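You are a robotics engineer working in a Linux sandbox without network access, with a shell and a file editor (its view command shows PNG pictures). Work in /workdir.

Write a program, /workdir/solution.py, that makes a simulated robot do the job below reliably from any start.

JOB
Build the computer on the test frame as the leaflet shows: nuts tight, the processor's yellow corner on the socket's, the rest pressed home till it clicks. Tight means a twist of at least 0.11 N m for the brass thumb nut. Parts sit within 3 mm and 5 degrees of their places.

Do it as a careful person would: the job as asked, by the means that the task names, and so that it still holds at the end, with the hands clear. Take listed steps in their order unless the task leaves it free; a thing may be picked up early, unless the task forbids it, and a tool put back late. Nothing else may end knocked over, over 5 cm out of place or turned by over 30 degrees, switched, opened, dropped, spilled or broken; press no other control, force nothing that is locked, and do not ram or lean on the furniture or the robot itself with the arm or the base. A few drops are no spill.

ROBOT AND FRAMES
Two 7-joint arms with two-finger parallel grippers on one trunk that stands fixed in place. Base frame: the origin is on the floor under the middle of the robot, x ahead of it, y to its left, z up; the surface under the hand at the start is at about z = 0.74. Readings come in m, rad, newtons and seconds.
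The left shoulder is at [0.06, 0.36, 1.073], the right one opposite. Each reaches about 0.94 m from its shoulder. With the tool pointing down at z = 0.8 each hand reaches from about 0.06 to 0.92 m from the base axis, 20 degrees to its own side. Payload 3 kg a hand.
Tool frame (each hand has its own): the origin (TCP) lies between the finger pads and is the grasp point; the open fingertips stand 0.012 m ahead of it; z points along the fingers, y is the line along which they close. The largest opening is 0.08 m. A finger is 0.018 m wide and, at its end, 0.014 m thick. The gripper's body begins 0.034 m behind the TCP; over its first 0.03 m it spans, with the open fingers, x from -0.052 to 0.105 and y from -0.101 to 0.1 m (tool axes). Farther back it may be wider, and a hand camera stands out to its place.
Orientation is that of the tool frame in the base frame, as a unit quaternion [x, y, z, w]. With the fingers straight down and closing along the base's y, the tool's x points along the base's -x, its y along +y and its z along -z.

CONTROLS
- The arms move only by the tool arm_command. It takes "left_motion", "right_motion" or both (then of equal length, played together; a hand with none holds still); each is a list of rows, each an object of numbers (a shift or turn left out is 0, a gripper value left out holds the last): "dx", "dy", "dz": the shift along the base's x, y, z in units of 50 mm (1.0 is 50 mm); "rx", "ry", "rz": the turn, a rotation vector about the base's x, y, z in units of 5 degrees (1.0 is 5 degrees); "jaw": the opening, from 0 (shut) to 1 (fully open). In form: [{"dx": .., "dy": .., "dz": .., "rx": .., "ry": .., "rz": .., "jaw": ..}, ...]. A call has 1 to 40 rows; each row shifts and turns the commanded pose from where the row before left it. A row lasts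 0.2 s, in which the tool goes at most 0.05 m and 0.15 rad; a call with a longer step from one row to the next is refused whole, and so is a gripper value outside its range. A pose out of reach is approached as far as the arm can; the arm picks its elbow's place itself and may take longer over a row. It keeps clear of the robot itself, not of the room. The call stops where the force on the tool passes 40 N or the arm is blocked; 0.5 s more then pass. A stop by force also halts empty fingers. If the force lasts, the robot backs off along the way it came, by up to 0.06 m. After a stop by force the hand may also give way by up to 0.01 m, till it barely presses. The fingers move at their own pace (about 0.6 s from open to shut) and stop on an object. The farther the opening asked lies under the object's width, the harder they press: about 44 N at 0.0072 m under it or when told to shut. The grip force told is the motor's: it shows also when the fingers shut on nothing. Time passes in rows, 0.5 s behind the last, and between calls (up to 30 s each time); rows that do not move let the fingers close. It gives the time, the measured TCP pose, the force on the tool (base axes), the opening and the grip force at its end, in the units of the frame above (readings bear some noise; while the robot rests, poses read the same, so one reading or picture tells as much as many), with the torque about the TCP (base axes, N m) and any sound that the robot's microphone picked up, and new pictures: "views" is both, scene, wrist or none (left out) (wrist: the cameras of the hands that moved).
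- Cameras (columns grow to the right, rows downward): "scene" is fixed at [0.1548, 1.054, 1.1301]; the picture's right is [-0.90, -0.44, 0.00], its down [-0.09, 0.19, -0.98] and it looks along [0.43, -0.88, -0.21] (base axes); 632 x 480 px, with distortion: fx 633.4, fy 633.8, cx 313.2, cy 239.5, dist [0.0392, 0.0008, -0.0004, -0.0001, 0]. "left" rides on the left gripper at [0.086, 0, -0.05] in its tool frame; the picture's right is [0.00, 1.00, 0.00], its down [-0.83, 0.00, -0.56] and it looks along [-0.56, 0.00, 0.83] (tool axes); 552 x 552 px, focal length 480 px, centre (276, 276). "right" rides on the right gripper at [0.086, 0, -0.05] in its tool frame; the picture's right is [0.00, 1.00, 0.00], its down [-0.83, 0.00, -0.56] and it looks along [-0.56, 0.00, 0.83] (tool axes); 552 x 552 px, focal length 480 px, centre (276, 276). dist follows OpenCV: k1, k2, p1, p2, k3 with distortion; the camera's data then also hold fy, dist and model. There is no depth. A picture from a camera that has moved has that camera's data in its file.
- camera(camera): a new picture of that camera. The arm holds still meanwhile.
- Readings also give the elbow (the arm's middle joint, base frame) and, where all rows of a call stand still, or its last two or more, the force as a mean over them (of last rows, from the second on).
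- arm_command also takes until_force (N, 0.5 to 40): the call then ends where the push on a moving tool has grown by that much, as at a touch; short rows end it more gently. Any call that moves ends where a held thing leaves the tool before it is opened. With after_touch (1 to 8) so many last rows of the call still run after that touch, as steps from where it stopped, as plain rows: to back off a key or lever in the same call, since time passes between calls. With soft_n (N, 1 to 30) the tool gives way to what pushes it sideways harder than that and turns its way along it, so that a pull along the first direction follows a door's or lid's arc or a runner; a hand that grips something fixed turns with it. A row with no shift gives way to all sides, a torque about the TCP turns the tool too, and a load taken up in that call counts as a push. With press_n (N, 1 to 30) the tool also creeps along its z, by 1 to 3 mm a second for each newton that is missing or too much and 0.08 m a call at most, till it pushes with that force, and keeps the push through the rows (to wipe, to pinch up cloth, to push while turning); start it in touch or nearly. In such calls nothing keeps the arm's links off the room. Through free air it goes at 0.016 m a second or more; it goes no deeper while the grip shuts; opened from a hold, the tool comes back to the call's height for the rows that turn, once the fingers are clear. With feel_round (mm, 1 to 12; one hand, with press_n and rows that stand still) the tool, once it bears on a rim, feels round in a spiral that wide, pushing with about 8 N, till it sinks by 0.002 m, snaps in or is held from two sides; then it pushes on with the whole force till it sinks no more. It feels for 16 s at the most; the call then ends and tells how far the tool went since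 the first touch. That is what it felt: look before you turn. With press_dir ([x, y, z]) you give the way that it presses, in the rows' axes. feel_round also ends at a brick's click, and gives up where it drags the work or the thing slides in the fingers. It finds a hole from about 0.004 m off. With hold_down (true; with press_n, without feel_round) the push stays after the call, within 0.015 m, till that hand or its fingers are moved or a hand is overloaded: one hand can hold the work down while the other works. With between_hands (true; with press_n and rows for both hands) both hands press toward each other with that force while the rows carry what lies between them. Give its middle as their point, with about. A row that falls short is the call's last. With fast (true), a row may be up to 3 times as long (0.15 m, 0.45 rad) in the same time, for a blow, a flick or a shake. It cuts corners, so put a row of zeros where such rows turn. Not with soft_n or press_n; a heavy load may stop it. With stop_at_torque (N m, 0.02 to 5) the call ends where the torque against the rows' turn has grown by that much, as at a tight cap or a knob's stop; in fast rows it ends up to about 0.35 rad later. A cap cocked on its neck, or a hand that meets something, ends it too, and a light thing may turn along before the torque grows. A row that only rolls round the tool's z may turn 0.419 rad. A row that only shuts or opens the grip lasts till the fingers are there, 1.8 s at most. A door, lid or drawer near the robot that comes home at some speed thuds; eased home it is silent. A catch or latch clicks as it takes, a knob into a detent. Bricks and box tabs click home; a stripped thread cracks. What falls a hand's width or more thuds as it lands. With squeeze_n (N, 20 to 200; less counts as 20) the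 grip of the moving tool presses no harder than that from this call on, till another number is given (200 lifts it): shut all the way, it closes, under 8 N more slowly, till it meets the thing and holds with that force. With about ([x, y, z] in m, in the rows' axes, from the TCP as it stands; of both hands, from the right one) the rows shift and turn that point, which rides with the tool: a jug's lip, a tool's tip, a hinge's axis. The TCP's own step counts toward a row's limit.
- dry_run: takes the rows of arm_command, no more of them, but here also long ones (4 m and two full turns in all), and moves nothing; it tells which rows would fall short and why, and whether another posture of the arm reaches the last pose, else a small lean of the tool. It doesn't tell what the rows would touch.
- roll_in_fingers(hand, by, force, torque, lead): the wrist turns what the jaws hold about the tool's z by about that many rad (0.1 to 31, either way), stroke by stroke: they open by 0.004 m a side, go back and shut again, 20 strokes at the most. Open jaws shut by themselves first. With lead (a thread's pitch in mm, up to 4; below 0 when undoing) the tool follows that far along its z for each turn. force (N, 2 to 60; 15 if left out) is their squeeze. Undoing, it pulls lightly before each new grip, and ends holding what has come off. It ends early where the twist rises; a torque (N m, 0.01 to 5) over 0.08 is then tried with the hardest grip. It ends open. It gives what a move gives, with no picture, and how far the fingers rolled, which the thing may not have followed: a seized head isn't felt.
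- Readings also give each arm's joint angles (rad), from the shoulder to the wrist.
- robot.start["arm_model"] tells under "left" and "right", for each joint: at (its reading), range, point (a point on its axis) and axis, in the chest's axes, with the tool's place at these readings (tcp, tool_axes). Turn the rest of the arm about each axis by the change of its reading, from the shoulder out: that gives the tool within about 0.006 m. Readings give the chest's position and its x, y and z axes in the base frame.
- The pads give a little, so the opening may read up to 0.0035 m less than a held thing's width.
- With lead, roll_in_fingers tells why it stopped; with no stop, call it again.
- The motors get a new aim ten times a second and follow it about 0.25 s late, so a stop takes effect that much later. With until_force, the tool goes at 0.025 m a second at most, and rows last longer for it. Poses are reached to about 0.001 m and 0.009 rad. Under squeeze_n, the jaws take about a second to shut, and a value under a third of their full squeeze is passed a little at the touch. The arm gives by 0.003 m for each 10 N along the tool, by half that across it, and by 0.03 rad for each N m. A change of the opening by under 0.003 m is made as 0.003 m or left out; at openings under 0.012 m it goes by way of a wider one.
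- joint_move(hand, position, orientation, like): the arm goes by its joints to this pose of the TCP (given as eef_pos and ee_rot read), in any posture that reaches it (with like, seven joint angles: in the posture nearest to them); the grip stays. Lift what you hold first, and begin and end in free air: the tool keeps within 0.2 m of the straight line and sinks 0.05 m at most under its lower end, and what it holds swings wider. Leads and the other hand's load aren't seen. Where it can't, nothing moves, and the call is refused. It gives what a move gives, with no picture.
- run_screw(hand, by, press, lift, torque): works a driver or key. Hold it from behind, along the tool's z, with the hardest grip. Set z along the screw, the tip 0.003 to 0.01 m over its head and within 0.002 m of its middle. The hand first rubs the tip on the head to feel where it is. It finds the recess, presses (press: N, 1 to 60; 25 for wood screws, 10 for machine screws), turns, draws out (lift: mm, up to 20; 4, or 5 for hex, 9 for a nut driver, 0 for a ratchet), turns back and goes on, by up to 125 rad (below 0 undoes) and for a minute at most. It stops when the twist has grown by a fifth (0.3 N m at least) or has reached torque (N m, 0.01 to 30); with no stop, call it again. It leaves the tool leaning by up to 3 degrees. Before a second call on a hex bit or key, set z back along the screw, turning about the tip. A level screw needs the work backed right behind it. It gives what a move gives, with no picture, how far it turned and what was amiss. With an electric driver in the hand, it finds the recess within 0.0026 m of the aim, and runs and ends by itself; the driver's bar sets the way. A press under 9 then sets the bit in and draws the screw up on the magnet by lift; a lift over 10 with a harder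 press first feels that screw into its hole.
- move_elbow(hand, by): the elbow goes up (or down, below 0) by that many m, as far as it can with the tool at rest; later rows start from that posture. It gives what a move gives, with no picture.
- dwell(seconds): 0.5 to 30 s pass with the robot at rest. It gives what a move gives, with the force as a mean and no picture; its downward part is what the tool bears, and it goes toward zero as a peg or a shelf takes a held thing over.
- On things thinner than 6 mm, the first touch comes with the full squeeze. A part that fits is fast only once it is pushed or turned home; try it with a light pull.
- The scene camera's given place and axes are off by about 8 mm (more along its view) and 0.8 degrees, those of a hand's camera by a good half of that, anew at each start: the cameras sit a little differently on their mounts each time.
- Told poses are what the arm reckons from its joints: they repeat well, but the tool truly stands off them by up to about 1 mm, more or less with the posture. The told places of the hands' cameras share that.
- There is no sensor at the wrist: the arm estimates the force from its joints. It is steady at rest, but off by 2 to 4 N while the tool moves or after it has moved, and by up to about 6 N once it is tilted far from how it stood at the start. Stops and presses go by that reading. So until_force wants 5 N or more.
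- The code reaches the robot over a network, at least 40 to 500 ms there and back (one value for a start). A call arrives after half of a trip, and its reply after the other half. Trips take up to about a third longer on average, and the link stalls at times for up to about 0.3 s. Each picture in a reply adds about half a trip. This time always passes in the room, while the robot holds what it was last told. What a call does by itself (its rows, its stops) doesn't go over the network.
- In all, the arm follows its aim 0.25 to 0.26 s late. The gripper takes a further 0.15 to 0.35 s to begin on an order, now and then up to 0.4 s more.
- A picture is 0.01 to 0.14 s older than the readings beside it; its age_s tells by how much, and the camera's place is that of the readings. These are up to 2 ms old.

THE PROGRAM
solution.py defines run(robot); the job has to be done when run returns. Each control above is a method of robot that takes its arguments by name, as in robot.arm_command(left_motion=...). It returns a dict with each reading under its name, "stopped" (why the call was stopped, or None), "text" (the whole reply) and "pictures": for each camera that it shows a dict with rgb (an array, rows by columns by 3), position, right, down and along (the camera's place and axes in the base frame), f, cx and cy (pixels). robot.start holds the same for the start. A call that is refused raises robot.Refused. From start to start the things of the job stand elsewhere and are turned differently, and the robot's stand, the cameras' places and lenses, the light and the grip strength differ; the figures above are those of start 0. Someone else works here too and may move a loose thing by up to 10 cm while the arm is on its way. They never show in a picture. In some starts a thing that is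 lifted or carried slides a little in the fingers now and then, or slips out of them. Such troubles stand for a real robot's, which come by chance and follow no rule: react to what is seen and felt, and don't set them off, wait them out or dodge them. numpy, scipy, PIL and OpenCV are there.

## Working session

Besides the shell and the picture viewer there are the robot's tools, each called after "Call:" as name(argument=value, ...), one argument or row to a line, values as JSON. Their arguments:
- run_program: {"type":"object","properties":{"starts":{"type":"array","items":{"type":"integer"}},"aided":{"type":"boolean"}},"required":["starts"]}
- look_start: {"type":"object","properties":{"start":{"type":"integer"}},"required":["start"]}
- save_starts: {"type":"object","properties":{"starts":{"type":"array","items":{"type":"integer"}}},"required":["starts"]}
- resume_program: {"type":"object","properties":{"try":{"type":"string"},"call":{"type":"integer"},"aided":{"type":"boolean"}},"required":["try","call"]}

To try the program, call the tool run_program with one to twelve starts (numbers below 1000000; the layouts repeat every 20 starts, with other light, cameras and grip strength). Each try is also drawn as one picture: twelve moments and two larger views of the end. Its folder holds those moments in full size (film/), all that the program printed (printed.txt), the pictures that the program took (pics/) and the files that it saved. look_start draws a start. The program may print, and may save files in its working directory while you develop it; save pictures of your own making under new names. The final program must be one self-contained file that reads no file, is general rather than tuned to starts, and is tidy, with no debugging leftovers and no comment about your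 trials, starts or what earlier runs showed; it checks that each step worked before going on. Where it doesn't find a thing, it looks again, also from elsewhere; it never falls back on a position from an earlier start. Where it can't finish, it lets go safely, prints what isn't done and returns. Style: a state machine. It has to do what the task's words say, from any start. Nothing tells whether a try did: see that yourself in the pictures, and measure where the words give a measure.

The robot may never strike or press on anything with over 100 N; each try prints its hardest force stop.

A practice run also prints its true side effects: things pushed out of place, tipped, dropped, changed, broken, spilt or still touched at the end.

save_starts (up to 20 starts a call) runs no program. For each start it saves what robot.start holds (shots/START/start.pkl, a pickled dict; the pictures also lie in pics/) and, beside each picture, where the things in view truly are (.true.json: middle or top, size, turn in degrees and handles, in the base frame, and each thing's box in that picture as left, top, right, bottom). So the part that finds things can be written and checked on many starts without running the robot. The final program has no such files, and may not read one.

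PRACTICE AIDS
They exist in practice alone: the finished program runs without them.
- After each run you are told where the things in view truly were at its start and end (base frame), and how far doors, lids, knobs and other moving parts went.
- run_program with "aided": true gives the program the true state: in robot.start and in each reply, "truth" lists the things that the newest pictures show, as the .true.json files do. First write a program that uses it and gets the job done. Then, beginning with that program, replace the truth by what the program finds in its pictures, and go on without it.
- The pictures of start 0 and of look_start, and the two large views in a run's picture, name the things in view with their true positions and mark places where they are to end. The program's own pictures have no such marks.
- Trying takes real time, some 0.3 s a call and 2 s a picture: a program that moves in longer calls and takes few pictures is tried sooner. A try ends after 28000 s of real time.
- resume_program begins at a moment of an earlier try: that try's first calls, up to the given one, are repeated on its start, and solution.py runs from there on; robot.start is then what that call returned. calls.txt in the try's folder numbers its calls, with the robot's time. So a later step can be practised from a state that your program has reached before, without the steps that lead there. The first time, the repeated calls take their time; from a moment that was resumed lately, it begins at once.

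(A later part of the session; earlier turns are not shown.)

```bash
cd /workdir; cat src/10_geometry.py src/20_shapes.py
```

```text
"""Builds the computer on the test frame, step by step as its leaflet shows."""

import re
from collections import namedtuple
from contextlib import suppress
from copy import copy
from dataclasses import dataclass, replace
from enum import Enum, IntEnum, auto
from functools import cached_property, lru_cache
from itertools import islice, product

import cv2
import numpy as np
from scipy.optimize import least_squares
from scipy.spatial.transform import Rotation

MM = 0.001
UP = np.array([0.0, 0.0, 1.0])
DOWN = np.diag([-1.0, 1.0, -1.0])


class Trouble(Exception):
    """A step did not work out as expected."""


# ---------------------------------------------------------------- geometry

def pose(position=(0, 0, 0), rotation=np.eye(3)):
    matrix = np.eye(4)
    matrix[:3, :3] = rotation
    matrix[:3, 3] = position
    return matrix


def turn(axis, degrees):
    return Rotation.from_euler(axis, degrees, degrees=True).as_matrix()


def spin(vector):
    return Rotation.from_rotvec(vector).as_matrix()


def facing(yaw, lean=0.0):
    """Fingers down, the camera looking along yaw; with lean it looks more steeply down."""
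    return turn("z", yaw) @ turn("y", lean) @ DOWN


def offset(x=0.0, y=0.0, z=0.0, yaw=0.0):
    """A pose given in millimetres and degrees."""
    return pose(np.array([x, y, z]) * MM, turn("z", yaw))


def inverse(matrix):
    return pose(-matrix[:3, :3].T @ matrix[:3, 3], matrix[:3, :3].T)


def apply(matrix, points):
    return points @ matrix[:3, :3].T + matrix[:3, 3]


def nudged(matrix, twist):
    """The pose shifted and turned about its own origin, along the outer axes."""
    return pose(matrix[:3, 3] + twist[:3], spin(twist[3:]) @ matrix[:3, :3])


def difference(goal, start):
    """The twist that nudges start into goal."""
    rotation = Rotation.from_matrix(goal[:3, :3] @ start[:3, :3].T)
    return np.r_[goal[:3, 3] - start[:3, 3], rotation.as_rotvec()]


def shifted(matrix, shift):
    return pose(matrix[:3, 3] + shift, matrix[:3, :3])


def raised(matrix, height):
    return shifted(matrix, UP * height)


def apart(one, other):
    """The level distance between two poses."""
    return np.linalg.norm(one[:2, 3] - other[:2, 3])


def tilt(matrix):
    return np.degrees(np.arccos(np.clip(matrix[2, 2], -1, 1)))


def heading(vector):
    return np.degrees(np.arctan2(vector[1], vector[0]))


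def levelled(matrix):
    return pose(matrix[:3, 3], turn("z", heading(matrix[:3, 0])))


def unrolled(matrix):
    """The pose rolled about its z till its y is level."""
    across = np.cross(UP, matrix[:3, 2])
    across /= np.linalg.norm(across)
    return pose(matrix[:3, 3], np.c_[np.cross(across, matrix[:3, 2]), across, matrix[:3, 2]])


def tool_yaw(tool):
    """How far a tool pose is turned about the vertical, whatever its lean."""
    _, _, z, w = Rotation.from_matrix(tool[:3, :3] @ DOWN).as_quat()
    return wrap(2 * np.degrees(np.arctan2(z, w)))


def wrap(degrees, period=360.0):
    return (degrees + period / 2) % period - period / 2


def spread(*values):
    """Three lengths in millimetres and three angles in degrees as a twist."""
    return np.r_[np.array(values[:3]) * MM, np.radians(values[3:])]


# ---------------------------------------------------------------- shapes (mm)

def box(x, y, size_x, size_y, low, high):
    return np.array([[x - size_x / 2, y - size_y / 2, low], [x + size_x / 2, y + size_y / 2, high]], float)


def loop(*corners):
    return [(corners[i - 1], corners[i]) for i in range(len(corners))]


def rim(solid, level=1):
    """The upper (or lower) four edges of a box."""
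    (x0, y0, _), (x1, y1, _) = solid
    z = solid[level][2]
    return loop((x0, y0, z), (x1, y0, z), (x1, y1, z), (x0, y1, z))


def wire(solid):
    top, bottom = rim(solid), rim(solid, 0)
    return top + bottom + [(a[0], b[0]) for a, b in zip(top, bottom)]


def crosswise(*solids):
    """The short level edges of long thin boxes: they alone tell where these are along their length."""
    return [(a, b) for solid in solids for a, b in wire(solid)[:8] if np.linalg.norm(np.subtract(a, b)) < 20]


def rectangle(x, y, size_x, size_y, z):
    return rim(box(x, y, size_x, size_y, z, z))


def circle(x, y, radius, z, count=16):
    """Short tangents all round a level circle."""
    lines = []
    for angle in np.arange(count) * 2 * np.pi / count:
        c, s = np.cos(angle), np.sin(angle)
        middle, half = np.array([x + radius * c, y + radius * s, z]), np.array([-s, c, 0]) * 0.1
        lines.append((middle - half, middle + half))
    return lines


def dots(*patches):
    """Points spread over flat boxes."""
    return np.array([low + (high - low) * share for low, high in patches
                     for share in product(*[(0, 0.5, 1) if size else (0,) for size in high - low])])


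class Colour(IntEnum):
    GREY, RED, ORANGE, YELLOW, METAL, BEIGE, GREEN, PURPLE = range(8)


class Shape:
    """What a thing is like: solid boxes, points on its edges, and points of known colour."""

    def __init__(self, solids, lines=(), step=2.5, **paint):
        self.solids = np.array(solids, float).reshape(-1, 2, 3) * MM
        self.paint = {Colour[name.upper()]: points * MM for name, points in paint.items()}
        points, tangents = [], []
        for start, end in np.array(lines, float):
            length = np.linalg.norm(end - start)
            count = max(1, int(length / step + 0.01))
            points += [start + (end - start) * (i + 0.5) / count for i in range(count)]
            tangents += [(end - start) / length] * count
        self.points, self.tangents = np.reshape(points, (-1, 3)) * MM, np.reshape(tangents, (-1, 3))


class Body:
    """A shape at a pose."""

    def __init__(self, shape, place):
        self.shape, self.pose = shape, place
        self.support = self.weakest = self.evidence = 0.0

    @property
    def points(self):
        return apply(self.pose, self.shape.points)

    @property
    def middle(self):
        return apply(self.pose, (self.shape.points.min(0) + self.shape.points.max(0)) / 2)

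    @property
    def radius(self):
        return np.sqrt(self.shape.points.var(0).sum())


def box_corners(solids):
    return np.array([[solids[:, i, 0], solids[:, j, 1], solids[:, k, 2]] for i, j, k in product((0, 1), repeat=3)]).transpose(2, 0, 1)


def gaps(solids, place, body, sweep=np.zeros(3)):
    """How far each box of the body stays from the solids while these move on from place by sweep."""
    between = inverse(place) @ body.pose
    theirs = between[:3, :3].T
    axes = np.r_[np.eye(3), theirs, np.cross(np.eye(3)[:, None], theirs).reshape(-1, 3)]
    lengths = np.linalg.norm(axes, axis=1)
    axes = (axes[lengths > 0.01] / lengths[lengths > 0.01, None]).T
    way = sweep @ place[:3, :3] @ axes / 2
    middles = (solids.mean(1) @ axes + way)[:, None] - apply(between, body.shape.solids.mean(1)) @ axes
    halves = (np.ptp(solids, axis=1) @ np.abs(axes))[:, None] + np.ptp(body.shape.solids, axis=1) @ np.abs(theirs @ axes)
    return (np.abs(middles) - halves / 2 - np.abs(way)).max(2).min(0)


def distances(starts, rays, solids, margin):
    """How many times its length each ray goes before it meets one of the boxes (all in one frame)."""
    scale = 1 / np.where(np.abs(rays) < 1e-9, 1e-9, rays)
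    a = (solids[:, None, 0] - margin - starts) * scale
    b = (solids[:, None, 1] + margin - starts) * scale
    enter, leave = np.minimum(a, b).max(2), np.maximum(a, b).min(2)
    return np.where((enter < leave) & (leave > 0), enter, np.inf).min(0)


def hidden(points, eye, solids):
    return distances(points, eye - points, solids, -0.15 * MM) < 1


CORNERS = [(-1, -1), (-1, 1), (1, 1), (1, -1)]
STUD_PITCH = 77.0
STUD_TOP = 36.0
BOARD_SEAT = 25.6
FLOOR = 4.0
THREAD_LEAD = 0.7


def corner_clips(x, y, reach, length, low, high):
    """Four L-shaped clips round a square: their walls and outer upper edges."""
    solids, lines = [], []
    for a, b in CORNERS:
        tip = (x + a * reach, y + b * reach, high)
        lines += [(tip, (tip[0] - a * length, tip[1], high)), (tip, (tip[0], tip[1] - b * length, high))]
        solids += [box(tip[0] - a * length / 2, tip[1] - b, length, 2, low, high),
                   box(tip[0] - a, tip[1] - b * length / 2, 2, length, low, high)]
    return solids, lines


def hand_shape(opening):
    """The gripper with its camera and wrist, in the tool's frame."""
    solids = [box(0, 0, 44, 202, -45, -34), box(0, 0, 62, 202, -110, -45), box(-40, 0, 24, 30, -110, -44),
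              box(50, 0, 40, 30, -105, -55), box(86, 0, 38, 44, -80, -34), box(0, 0, 120, 120, -300, -110)]
    for side in (-1, 1):
        for thickness, low, high in ((14.2, -7, 12), (18.7, -13, -7), (22.8, -19, -13), (26.3, -34, -19)):
            solids.append(box(0, side * (opening / MM + thickness) / 2, 18 if high > 0 else 21, thickness, low, high))
    return Shape(solids)


def tray_shape(colour, fittings):
    solids, lines = [box(0, 0, 260, 283, 0, FLOOR), *fittings], []
    for side in (-1, 1):
        solids += [box(side * 127.5, 0, 5, 283, 0, 11), box(0, side * 139, 260, 5, 0, 11)]
        lines += [((side * 130, -128, 11), (side * 130, 128, 11)), ((-116, side * 141.5, 11), (116, side * 141.5, 11))]
    return Shape(solids, lines, 6, **{colour: dots(*[box(x, 0, 0, 220, 4, 4) for x in (-115, 115)], box(0, 0, 160, 250, 4, 4))})


def parts_tray_shape():
    holders = [box(10, -90.5, 24, 24, 4, 12.5), box(10, -5, 13.9, 54.8, 4, 13), box(45, 101, 80, 11.5, 4, 17.6),
               box(-55, -54.5, 7.1, 139, 4, 10.5), box(-95, -54.5, 7.1, 139, 4, 10.5), box(43.3, 110, 92, 7, 4, 10.5)]
    holders += [box(x, -54.5 + side * 68, 7.1, 3.5, 4, 14.7) for x in (-55, -95) for side in (-1, 1)]
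    return tray_shape("beige", holders)


def board_tray_shape():
    return tray_shape("grey", [box(0, y, 140, 8, 4, 12.5) for y in (26, -81)])


def leaflet_shape():
    sheet = box(0, 0, 420, 297, -3, 0)
    grid = [((x, -141, 0), (x, 123.5, 0)) for x in (-101, 0, 101)] + [((-201, y, 0), (201, y, 0)) for y in (-51, 36.5)]
    return Shape([sheet], rim(sheet) + 2 * rim(sheet)[::2] + grid, 8, grey=dots(*[box(x, 0, 0, 240, 0, 0) for x in (-204, 204)], box(0, -143, 300, 0, 0, 0)))


def frame_shape():
    plate, face = box(0, 0, 210.2, 210.2, 4.7, 10.5), box(0, 0, 208.2, 208.2, 0, 11.7)
    solids, lines = [plate, face], rim(face) + rim(plate, 0)
    for a, b in CORNERS:
        x, y = a * STUD_PITCH, b * STUD_PITCH
        solids += [box(x, y, 6.2, 6.2, 11.7, 24), box(x, y, 3.6, 3.6, 24, STUD_TOP)]
        lines += circle(x, y, 4.45, 24, 12)
    return Shape(solids, lines, 5, grey=dots(box(0, 0, 190, 190, 11.7, 11.7), box(0, 0, 80, 80, 11.7, 11.7)))


def board_shape():
    plate, ports = box(0, 0, 170.4, 170.4, -1.6, 0), box(-73.3, 0, 24, 80, 0, 31.5)
    slots = [box(31, 12, 7.1, 138.6, 0, 6.8), box(53, 12, 7.1, 138.6, 0, 6.8), box(-4, -66, 92, 6.9, 0, 6.4)]
    power, chipset = box(75, 0, 13.9, 54.8, 0, 10), box(-20, -36, 32, 26.2, 0, 4.4)
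    solids, lines = corner_clips(-20, 22, 30.5, 11, 0, 14.6)
    solids += [plate, ports, power, chipset, box(-20, 22, 43.3, 43.3, 0, 3.0), box(-18.5, 66, 59, 4, 0, 7.7)] + slots
    solids += [box(x, 12 + side * 68, 7.1, 3.5, 0, 11) for x in (31, 53) for side in (-1, 1)]
    for solid in [plate, ports, power, chipset] + slots:
        lines += rim(solid)
    lines += rectangle(75, 0, 9.4, 50.4, 10) + rectangle(-20, -36, 29.1, 23.1, 4.4)
    lines += rectangle(-20, 22, 43.3, 43.3, 5.4)[::2] + rectangle(-20, 22, 37.9, 37.9, 3.7)[::2]
    lines += loop((-39, 2.9, 3.7), (-26.1, 2.9, 3.7), (-39, 15.8, 3.7))
    for a, b in CORNERS:
        lines += circle(a * STUD_PITCH, b * STUD_PITCH, 2.25, 0, 12)
    for k in range(6):
        lines += circle(-46 + 11 * k, 66, 2.9, 7.7, 8)
    return Shape(solids, lines, green=dots(box(0, 0, 130, 156, 0, 0), box(13, 0, 0, 90, 0, 0), box(75, 0, 0, 110, 0, 0)),
                 grey=dots(box(-73.3, 0, 14, 60, 31.5, 31.5)))


def nut_shape():
    solids = [box(0, 0, *size, 5, 15.9) for size in ((11.2, 11.2), (14.6, 6), (6, 14.6))] + [box(0, 0, 6.2, 6.2, 0, 5)]
    rings = [(2.0, 16, 16), (7.5, 16, 16), (8.2, 15.2, 8), (8.1, 5, 16), (4.5, 0.2, 12)]
    return Shape(solids, [line for ring in rings for line in circle(0, 0, *ring)],
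                 metal=dots(box(0, 0, 8, 8, 16, 16), *[box(x, 0, 0, 5, 7, 14) for x in (-7.8, 7.8)]))


def processor_shape():
    plate, lid = box(0, 0, 37.4, 37.4, 0, 1.6), box(0, 0, 29.6, 29.6, 1.6, 4.2)
    marks = [((-14, -3, 4.2), (-3, -14, 4.2)), ((-18, -13, 1.6), (-13, -18, 1.6))]
    return Shape([plate, lid], rim(plate) + rim(lid) + marks, 1.5, grey=dots(box(3, 3, 14, 14, 4.2, 4.2)),
                 green=dots(box(16.8, 0, 0, 28, 1.6, 1.6), box(0, 16.8, 28, 0, 1.6, 1.6)), yellow=dots(box(-11.5, -11.5, 3, 3, 4.2, 4.2)))


def cooler_shape():
    block = box(0, 0, 27.9, 22, 0, 15.8)
    lines = wire(block)[4:]
    for k in range(-3, 4):
        lines += rectangle(4.32 * k, 0, 2.2, 22, 15.8)
    return Shape([block], lines, 2, metal=dots(box(0, 0, 17.3, 14, 15.8, 15.8)))


def sink_shape():
    block = box(0, 0, 51.8, 51.8, 0, 29.7)
    solids, lines = corner_clips(0, 0, 27.7, 11, 28, 35.4)
    for i in range(-4, 5):
        for j in range(-4, 5):
            if max(abs(i), abs(j)) == 4 and min(abs(i), abs(j)) < 3:
                lines += rectangle(6.25 * i, 6.25 * j, 4.3, 4.3, 29.7)
    return Shape(solids + [block], lines + wire(block)[4:], grey=dots(box(0, 0, 37.5, 37.5, 29.7, 29.7)))


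def fan_shape():
    block = box(0, 0, 50, 50, 0, 15)
    return Shape([block * [1, 1, 0.9]], wire(block) + circle(0, 0, 23.3, 15, 40) + circle(0, 0, 9, 14.4, 20), 2,
                 orange=dots(box(0, 0, 9, 9, 14.4, 14.4)), grey=dots(box(0, 0, 43, 43, 15, 15))[[0, 2, 6, 8]])


def power_shape():
    case, plug = box(0, 0, 11.5, 51.4, 9.7, 33.7), box(0, 0, 9, 49.6, 0, 9.7)
    return Shape([case, plug], wire(case) + rim(case)[1::2] + wire(plug)[4:], 2,
                 yellow=dots(box(0, 0, 5, 40, 33.7, 33.7), *[box(x, 0, 0, 40, 15, 29) for x in (-5.75, 5.75)]))


def memory_shape():
    stick, label = box(0, 0, 5.6, 132.2, 6, 32.7), box(0, 45.1, 6.5, 30.1, 14, 33.15)
    lines = wire(label) + rim(stick) + wire(stick)[8:] + 7 * crosswise(stick, label)
    return Shape([stick, label], lines, 2.5,
                 red=dots(box(0, -20, 1, 80, 32.7, 32.7), *[box(x, -20, 0, 80, 16, 28) for x in (-2.8, 2.8)]),
                 grey=dots(box(0, 45, 1, 20, 33.15, 33.15), *[box(x, 45, 0, 20, 18, 28) for x in (-3.25, 3.25)]))


def card_shape():
    plate, shroud = box(0, 6.1, 118, 3.9, 7.8, 66.7), box(-0.1, -2.2, 100.4, 12.7, 14.4, 63.8)
    bracket, contacts = box(-59.5, -0.2, 1.2, 17, 13, 72.1), box(-1.6, 6.1, 82, 1.6, 0.5, 7.8)
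    fan = [((ax, -8.55, az), (bx, -8.55, bz)) for (ax, az, _), (bx, bz, _) in circle(10, 38.1, 20.9, 0, 32)]
    lines = wire(plate) + wire(shroud) + wire(bracket) + fan + 6 * crosswise(plate) + 2 * crosswise(shroud)
    return Shape([plate, shroud, bracket, contacts], lines, 3,
                 purple=dots(box(0, -2.5, 80, 4, 64, 64), box(-30, -8.55, 25, 0, 22, 56)), green=dots(box(0, 8.05, 90, 0, 20, 58)))


def all_round(shape, solids=(), lines=(), **paint):
    """The shape with what shows of it only when it has toppled."""
    more, both = Shape(solids, lines, 2, **paint), copy(shape)
    both.solids, both.points, both.tangents = (np.r_[getattr(shape, name), getattr(more, name)] for name in ("solids", "points", "tangents"))
    both.paint = {colour: np.concatenate([s.paint[colour] for s in (shape, more) if colour in s.paint]) for colour in {*shape.paint, *more.paint}}
    return both


def toppled_nut():
    sides = [((0, side * radius, low), (0, side * radius, high)) for side in (-1, 1) for radius, low, high in ((8.1, 4.5, 15.5), (4.6, 0, 4.2))]
    rings = circle(0, 0, 2.3, 0) + circle(0, 0, 4.5, 0) + circle(0, 0, 7.8, 4.3, 22) + circle(0, 0, 7.9, 15.7, 14)
    return all_round(nut_shape(), lines=2 * sides + rings, metal=dots(box(0, 0, 9, 9, 4.9, 4.9), *[box(x, 0, 0, 2, 1, 4) for x in (-4.4, 4.4)]))


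def toppled_processor():
    return all_round(processor_shape(), lines=rectangle(0, 0, 37.4, 37.4, 0), green=dots(box(0, 0, 32, 32, 0, 0), box(0, 0, 14, 14, 0, 0)))


def toppled_cooler():
    fins = [line for k in range(-3, 3) for line in wire(box(4.32 * k + 2.16, 0, 2.1, 22, 4.3, 15.8))[8:]]
    return all_round(cooler_shape(), lines=fins, metal=dots(box(0, 0, 27.9, 22, 2, 2), box(0, 0, 27.9, 14, 12, 12), box(0, 0, 20, 14, 0, 0)))


def toppled_sink():
    pins = [line for k in range(-4, 5) for pin in (box(6.25 * k, 0, 4.3, 54.3, 15, 21), box(0, 6.25 * k, 54.3, 4.3, 15, 21)) for line in wire(pin)[8:]]
    return all_round(sink_shape(), [box(0, 0, 53.4, 53.4, 0, 27)], pins + wire(box(0, 0, 53.6, 53.6, 0, 7.1)),
                     grey=dots(box(0, 0, 53.6, 53.6, 4, 4), box(0, 0, 40, 40, 0, 0)))


def toppled_fan():
    struts = [line for a, b in ((1, 0), (0, 1), (-1, 0), (0, -1)) for line in rectangle(16 * a, 16 * b, 2.8 + 11 * abs(a), 2.8 + 11 * abs(b), 0)]
    walls = [box(side * 25, 0, 0, 30, 7, 7) for side in (-1, 1)] + [box(0, side * 25, 30, 0, 7, 7) for side in (-1, 1)]
    return all_round(fan_shape(), lines=2 * struts + circle(0, 0, 23.3, 0, 40) + circle(0, 0, 9, 0.2, 20),
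                     orange=dots(box(0, 0, 9, 9, 0, 0)), grey=np.r_[dots(*walls), dots(box(0, 0, 43, 43, 0, 0))[[0, 2, 6, 8]]])


def toppled_memory():
    contacts = box(0, 0, 1.6, 130, 0, 6)
    return all_round(memory_shape(), [contacts], wire(contacts)[4:] + rectangle(0, 0, 5.6, 132.2, 6), yellow=dots(box(0, -35, 1.6, 40, 2, 2)))


def toppled_card():
    return all_round(card_shape(), lines=2 * wire(box(-1.6, 6.1, 82, 1.6, 0.5, 7.8))[4:], yellow=dots(box(5, 6.1, 50, 1.6, 3, 3)))


def joined(shape, other, place):
    """The shape with another's boxes added, square to it, at place."""
    corners = apply(place, box_corners(other.solids))
    both = copy(shape)
    both.solids = np.r_[shape.solids, np.stack([corners.min(1), corners.max(1)], 1)]
    return both
```

```bash
cd /workdir; cat src/25_parts.py src/35_detect.py
```

```text
# ---------------------------------------------------------------- the things of the job

class State(Enum):
    SURVEY = auto()
    CHOOSE = auto()
    FIND = auto()
    PICK = auto()
    HAND_OVER = auto()
    SET_ASIDE = auto()
    INSERT = auto()
    SCREW = auto()
    INSPECT = auto()
    PUSH = auto()
    RECOVER = auto()
    FINISH = auto()
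    END = auto()


Hold = namedtuple("Hold", "pose width cost")


def from_above(spots, widths, leans=(0,), cost=0.0):
    """Holds down onto the upright part: the TCP's spots, the best first, and the width for each yaw of the hand."""
    return [Hold(pose(np.array(spot) * MM, facing(yaw + flip, lean)), width * MM, cost + 0.03 * rank + abs(lean) / 150)
            for (rank, spot), (yaw, width), flip, lean in product(enumerate(spots), widths.items(), (0, 180), leans)]


def from_side(spots, widths, leans=(0,)):
    """The same for the part lying on either of its x faces, in the axes that it then has."""
    return [hold._replace(pose=pose(rotation=turn("z", flip) @ turn("y", -90)) @ hold.pose)
            for hold in from_above(spots, widths, leans) for flip in (0, 180)]


def resting(shape, rotation=np.eye(3), support=FLOOR):
    """The pose over the table of a shape that lies, so turned, on a support of that height."""
    lowest = (box_corners(shape.solids) @ rotation[2]).min()
    return pose(UP * (support * MM - lowest), rotation)


@dataclass(eq=False)
class Kind:
    """A sort of thing. Lengths are in millimetres."""
    name: str
    shape: Shape
    toppled: Shape = None           # its shape when it does not stand, if more shows then
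    support: float = FLOOR          # height over the table at which it usually stands
    poses: tuple = (np.eye(3),)     # the ways in which it can lie
    turns: int = 1                  # how often it looks the same in a full turn
    holds: tuple = ()
    seats: tuple = ()               # its places on the frame or the board
    rim: float = 0.0                # height over its seat at which it meets its socket
    fixing: State = State.CHOOSE    # what makes it fast
    top: tuple = (0, 0, 0)          # where to push it home

    @property
    def rests(self):
        return [resting(self.shape, rotation, self.support) for rotation in self.poses]

    @property
    def tumbles(self):
        """All the ways in which it may come to lie, some 30 degrees apart."""
        counts = {lean: 1 if self is NUT else max(round(12 * np.sin(np.radians(lean)) / 4) * 4, 1) for lean in range(0, 31 if self is BOARD else 181, 30)}
        return [turn("y", lean) @ turn("z", 360 * k / count) for lean, count in counts.items() for k in range(max(count // self.turns, 1))]

    def shape_at(self, place):
        return self.toppled if self.toppled and tilt(place) > 40 else self.shape


class Thing(Body):
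    def __init__(self, kind, place):
        super().__init__(kind.shape_at(place), place)
        self.kind, self.score = kind, 0.0


UPRIGHT, ON_SIDE = np.eye(3), turn("y", 90)
NUT_HOLD = 20.5 * MM
FRAME = Kind("test frame", frame_shape(), support=0, turns=4)
BOARD_TRAY = Kind("mainboard tray", board_tray_shape(), support=0, turns=2)
PARTS_TRAY = Kind("component tray", parts_tray_shape(), support=0, turns=2)
LEAFLET = Kind("leaflet", leaflet_shape(), support=0, poses=(turn("x", 61.7),))
BOARD = Kind("mainboard", board_shape(), support=12.7, rim=12, seats=[offset(z=BOARD_SEAT)],
             holds=from_above([(-73.3, 0, 29)], {90: 24}))
NUT = Kind("thumb nut", nut_shape(), toppled_nut(), turns=8, rim=10.4, fixing=State.SCREW,
           seats=[offset(a * STUD_PITCH, b * STUD_PITCH) for a, b in CORNERS],
           holds=from_above([(0, 0, NUT_HOLD / MM)], {0: 16, 45: 16, 90: 16, 135: 16}))
PROCESSOR = Kind("processor", processor_shape(), toppled_processor(), support=12.8, rim=2.3, seats=[offset(-20, 22, 3.15)],
                 holds=from_above([(0, 0, 12.4)], {0: 37.4}))
COOLER = Kind("chipset cooler", cooler_shape(), toppled_cooler(), turns=2, rim=2.3, fixing=State.PUSH, top=(0, 0, 15.8),
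              seats=[offset(-20, -36, 2.1)], holds=from_above([(0, 0, 19)], {0: 22, 90: 27.9}, (0, 15, -15)))
SINK = Kind("heat sink", sink_shape(), toppled_sink(), turns=4, rim=5.9, fixing=State.PUSH, top=(0, 0, 29.7),
            seats=[offset(-20, 22, 8.7)], holds=from_above([(0, 0, 26)], {0: 54.6, 90: 54.6}))
FAN = Kind("fan", fan_shape(), toppled_fan(), turns=4, rim=5.7, fixing=State.PUSH, top=(0, 0, 15),
           seats=[offset(-20, 22, 38.4)], holds=from_above([(0, 0, 16), (0, 0, 21), (0, 0, 22.5)], {0: 50, 90: 50}, (0, 15, -15)))
POWER = Kind("power module", power_shape(), poses=(UPRIGHT, ON_SIDE), turns=2, rim=9.5, fixing=State.PUSH,
             top=(0, 0, 33.7), seats=[offset(75, 0, 0.5)],
             holds=from_above([(0, 0, 33)], {90: 11.4})
             + from_side([(17, 0, 8.3), (22, 0, 8.3), (13, 0, 8.3), (17, 0, 11), (22, 0, 11), (13, 0, 11)], {0: 51.5})
             + from_side([(16.85, y, z) for z in (8.3, 11) for y in (0, 12, -12)], {90: 33.7}))
MEMORY = Kind("memory module", memory_shape(), toppled_memory(), support=10.5, rim=5.8, fixing=State.PUSH, top=(0, 0, 32.7),
              seats=[offset(31, 12, 1), offset(53, 12, 1)],
              holds=from_above([(0, y, 31) for y in (0, 27, -30, 32)], {90: 5.6})
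              + from_above([(0, y, 35) for y in (0, 27, -30, 32)] + [(0, -47, 31)], {90: 5.6}, cost=0.4))
CARD = Kind("graphics card", card_shape(), toppled_card(), rim=5.8, fixing=State.PUSH, top=(-1.6, 6.1, 66.7),
            seats=[offset(-2.7, -72.2, 0.6)], holds=from_above([(x, -0.2, 60) for x in (0, 15, -15)], {0: 17}))
TRAYS = (BOARD_TRAY, PARTS_TRAY)
FURNITURE = (FRAME, *TRAYS, LEAFLET)
SLOTTED = (MEMORY, CARD)
PARTS = (BOARD, NUT, PROCESSOR, COOLER, SINK, FAN, POWER, MEMORY, CARD)


def follow(thing, view, others):
    """Fits a thing near where it is believed to be, keeping its height and tilt, and scores how well it shows there."""
    fit, ray = Body(thing.shape, thing.pose), thing.middle - view.eye[:3, 3]
    search(fit, [view], level(9, 3) + sliding(ray, 7), spread(30, 30, 10, 0.4, 0.4, 30), others)
    score = fit.support * paintwork(fit, view, others)
    if fit.support < RECOGNISED or score < LIKELY:
        thing.score = 0.0
    else:
        thing.score, ray = max(thing.score, score * view.frames(fit.points).mean()), fit.middle - view.eye[:3, 3]
        shift = fit.middle - thing.middle + ray * (thing.middle[2] - fit.middle[2]) / ray[2]
        thing.pose = nudged(thing.pose, np.r_[shift, 0, 0, difference(fit.pose, thing.pose)[5]])
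    return thing.score


def paintwork(body, view, others):
    """How well the worst of the body's colours shows where it should."""
    shares = []
    for colour, points in body.shape.paint.items():
        points = apply(body.pose, points)
        points = points[view.sees(points, [body, *others])]
        if len(points) > 2:
            shares.append(sample(view.colours[colour], view.project(points)).mean())
    return min(1.0, 1.25 * min(shares, default=0.0))


def scan(shape, rest, span, view, reach=1.0):
    """Scores each level place and yaw of a resting shape on a grid under the camera, and yields scores and poses, best first."""
    eye, size = view.eye[:3, 3], Body(shape, rest).radius
    rays = np.c_[(np.array(CORNERS + [(0, 0)]) * view.mount.size / 2) / view.mount.focal, np.ones(5)] @ view.eye[:3, :3].T
    ground = eye + rays * np.clip((rest[2, 3] - eye[2]) / np.minimum(rays[:, 2:], -0.1), 0, 0.9)
    ground = np.clip(ground, ground[-1] - reach, ground[-1] + reach)
    pixel = np.linalg.norm(ground[-1] - eye) / view.mount.focal
    cell = max(1.5 * pixel, size / 28)
    margin = int(np.linalg.norm(shape.points, axis=1).max() / cell) + 2
    corner = ground[:, :2].min(0) - margin * cell
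    columns, rows = (np.ptp(ground[:, :2], axis=0) / cell).astype(int)

    @lru_cache(None)
    def spread_out(channel):
        image = view.colours[channel - SLANTS] if channel >= SLANTS else view.slants[channel]
        width = int(cell / pixel / 2 + 0.7) * 2 + 1
        return cv2.dilate((image * 255).astype(np.uint8), np.ones((width, width), np.uint8))

    @lru_cache(None)
    def layer(channel, level):
        lens = np.array([[view.mount.focal, 0, view.mount.centre[0]], [0, view.mount.focal, view.mount.centre[1]], [0, 0, 1]])
        plane = np.c_[np.eye(3)[:, :2] * cell, np.r_[corner, level * cell] - eye]
        return cv2.warpPerspective(spread_out(channel), lens @ view.eye[:3, :3].T @ plane, (columns + 2 * margin, rows + 2 * margin),
                                   flags=cv2.INTER_NEAREST | cv2.WARP_INVERSE_MAP, borderValue=70).astype(np.uint16)

    def average(channels, points):
        total = np.zeros((rows, columns), np.uint16)
        for channel, (x, y, z) in zip(channels, np.rint(points / cell).astype(int) + [margin, margin, 0]):
            total += layer(channel, z)[y:y + rows, x:x + columns]
        return total.astype(np.float32) / (255 * max(len(points), 1))

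    few = np.random.default_rng(0).permutation(len(shape.points))[:120]
    painted = np.concatenate(list(shape.paint.values()))
    paints = np.concatenate([[SLANTS + colour] * len(points) for colour, points in shape.paint.items()])
    yaws = FACING_ROBOT + span * np.linspace(-0.5, 0.5, int(np.radians(span) * size / cell) + 1, endpoint=False)
    places = [pose(rotation=turn("z", yaw)) @ rest for yaw in yaws]
    scores = np.zeros((len(places), rows, columns), np.float32)
    for k, place in enumerate(places):
        lookout = apply(inverse(place), eye - ground[-1] * [1, 1, 0])
        edges = few[~hidden(shape.points[few], lookout, shape.solids)][:60]
        normals = np.cross(shape.points[edges] - lookout, shape.tangents[edges]) @ place[:3, :3].T
        slants = np.rint(heading(normals.T) / 180 * SLANTS).astype(int) % SLANTS
        shown = ~hidden(painted, lookout, shape.solids)
        scores[k] = 0.7 * average(slants, apply(place, shape.points[edges])) + 0.3 * average(paints[shown], apply(place, painted[shown]))
    while scores.max() > 0.5:
        k, row, column = np.unravel_index(scores.argmax(), scores.shape)
        yield scores[k, row, column], shifted(places[k], [*corner + (margin + np.array([column, row])) * cell, 0])
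        scores[np.arange(k - 4, k + 5) % len(places), max(row - 5, 0):row + 6, max(column - 5, 0):column + 6] = 0


def clash(thing, other):
    """Whether two things cannot both be where they seem to be."""
    if (thing.kind in TRAYS) != (other.kind in TRAYS) and (thing.kind in PARTS or other.kind in PARTS):
        return False
    return gaps(thing.shape.solids, thing.pose, other).min() < -2.5 * MM


def detect(kind, view, table, others):
    """All that looks like a thing of that kind in the picture."""
    found = []
    for rest in kind.rests:
        span = 60 if kind is LEAFLET else 360 / kind.turns if rest[2, 2] > 0.9 else 360
        for _, place in islice(scan(kind.shape, raised(rest, table), span, view), 4 + 2 * len(kind.seats)):
            thing = Thing(kind, place)
            if follow(thing, view, others) and view.sees(thing.points).mean() > 0.7:
                found.append(thing)
    return found


def track_down(kind, views, heights, reach, others, hunches=()):
    """The best fits, in any pose, of a part whose foot is at one of these heights, in pictures from several sides."""
    def rate(thing):
        painted = np.mean([paintwork(thing, view, others) for view in views])
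        shown = np.mean([view.sees(thing.points, others).mean() for view in views])
        clear = all(gaps(thing.shape.solids, thing.pose, other).min() > -6 * MM for other in others)
        thing.score = thing.support * painted * min(shown / 0.7, 1) * clear

    def best(things, count):
        kept = []
        for thing in sorted(things, key=lambda thing: -thing.score * (thing.evidence or 1) ** 0.25):
            if len(kept) < count and all(np.linalg.norm(thing.middle - other.middle) > 3 * MM or thing.pose[:3, 2] @ other.pose[:3, 2] < 0.99
                                         or kind.turns == 1 and thing.pose[:3, 0] @ other.pose[:3, 0] < 0.9 for other in kept):
                kept.append(thing)
        return kept

    things = []
    for rotation, height in product(kind.tumbles, heights):
        shape = kind.shape_at(pose(rotation=rotation))
        span = 360 / kind.turns if abs(rotation[2, 2]) > 0.99 else 360
        for _, place in islice(scan(shape, raised(resting(shape, rotation, 0), height), span, views[0], reach), 4 + 2 * len(kind.seats)):
            thing = Thing(kind, place)
            twists = np.linspace(-1, 1, 41)[:, None] * sliding(thing.middle - views[0].eye[:3, 3], 30)
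            scores = sum(edge_scores(thing, view, twists, limit=100) for view in views) / len(views)
            thing.pose, thing.support = nudged(place, twists[scores.argmax()]), scores.max()
            rate(thing)
            things.append(thing)
    for count, degrees in ((36, 0), (12, 15), (6, 8)):
        things = [Thing(kind, thing.pose) for thing in best(things, count) + list(hunches) * (not degrees)]
        for thing in things:
            if kind is NUT and 10 < tilt(thing.pose) < 170:
                thing.pose = unrolled(thing.pose)
            swings = [twist for axis in np.eye(3)[:2] for twist in turning(axis, degrees, thing.pose[:3, 3] - thing.middle)]
            sigma, axes = (ROUND, thing.pose[:3, :3]) if kind is NUT else (FREE, np.eye(3))
            search(thing, views, swings + sliding(thing.middle - views[0].eye[:3, 3], 6), sigma, others, axes, tries=1)
            adjust([thing], views, [sigma], others, axes, reaches=(5, 4, 3, 2, 1.5, 1.5))
            rate(thing)
    return best(things, 5)


def likeliest(things, wanted, certain=()):
    """The certain things, and the best-scored others that can be there with them, no more of each kind than wanted."""
    kept = list(certain)
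    for thing in sorted(things, key=lambda thing: -thing.score):
        if thing not in kept and sum(other.kind is thing.kind for other in kept) < wanted(thing.kind) and not any(clash(thing, other) for other in kept):
            kept.append(thing)
    return kept
```

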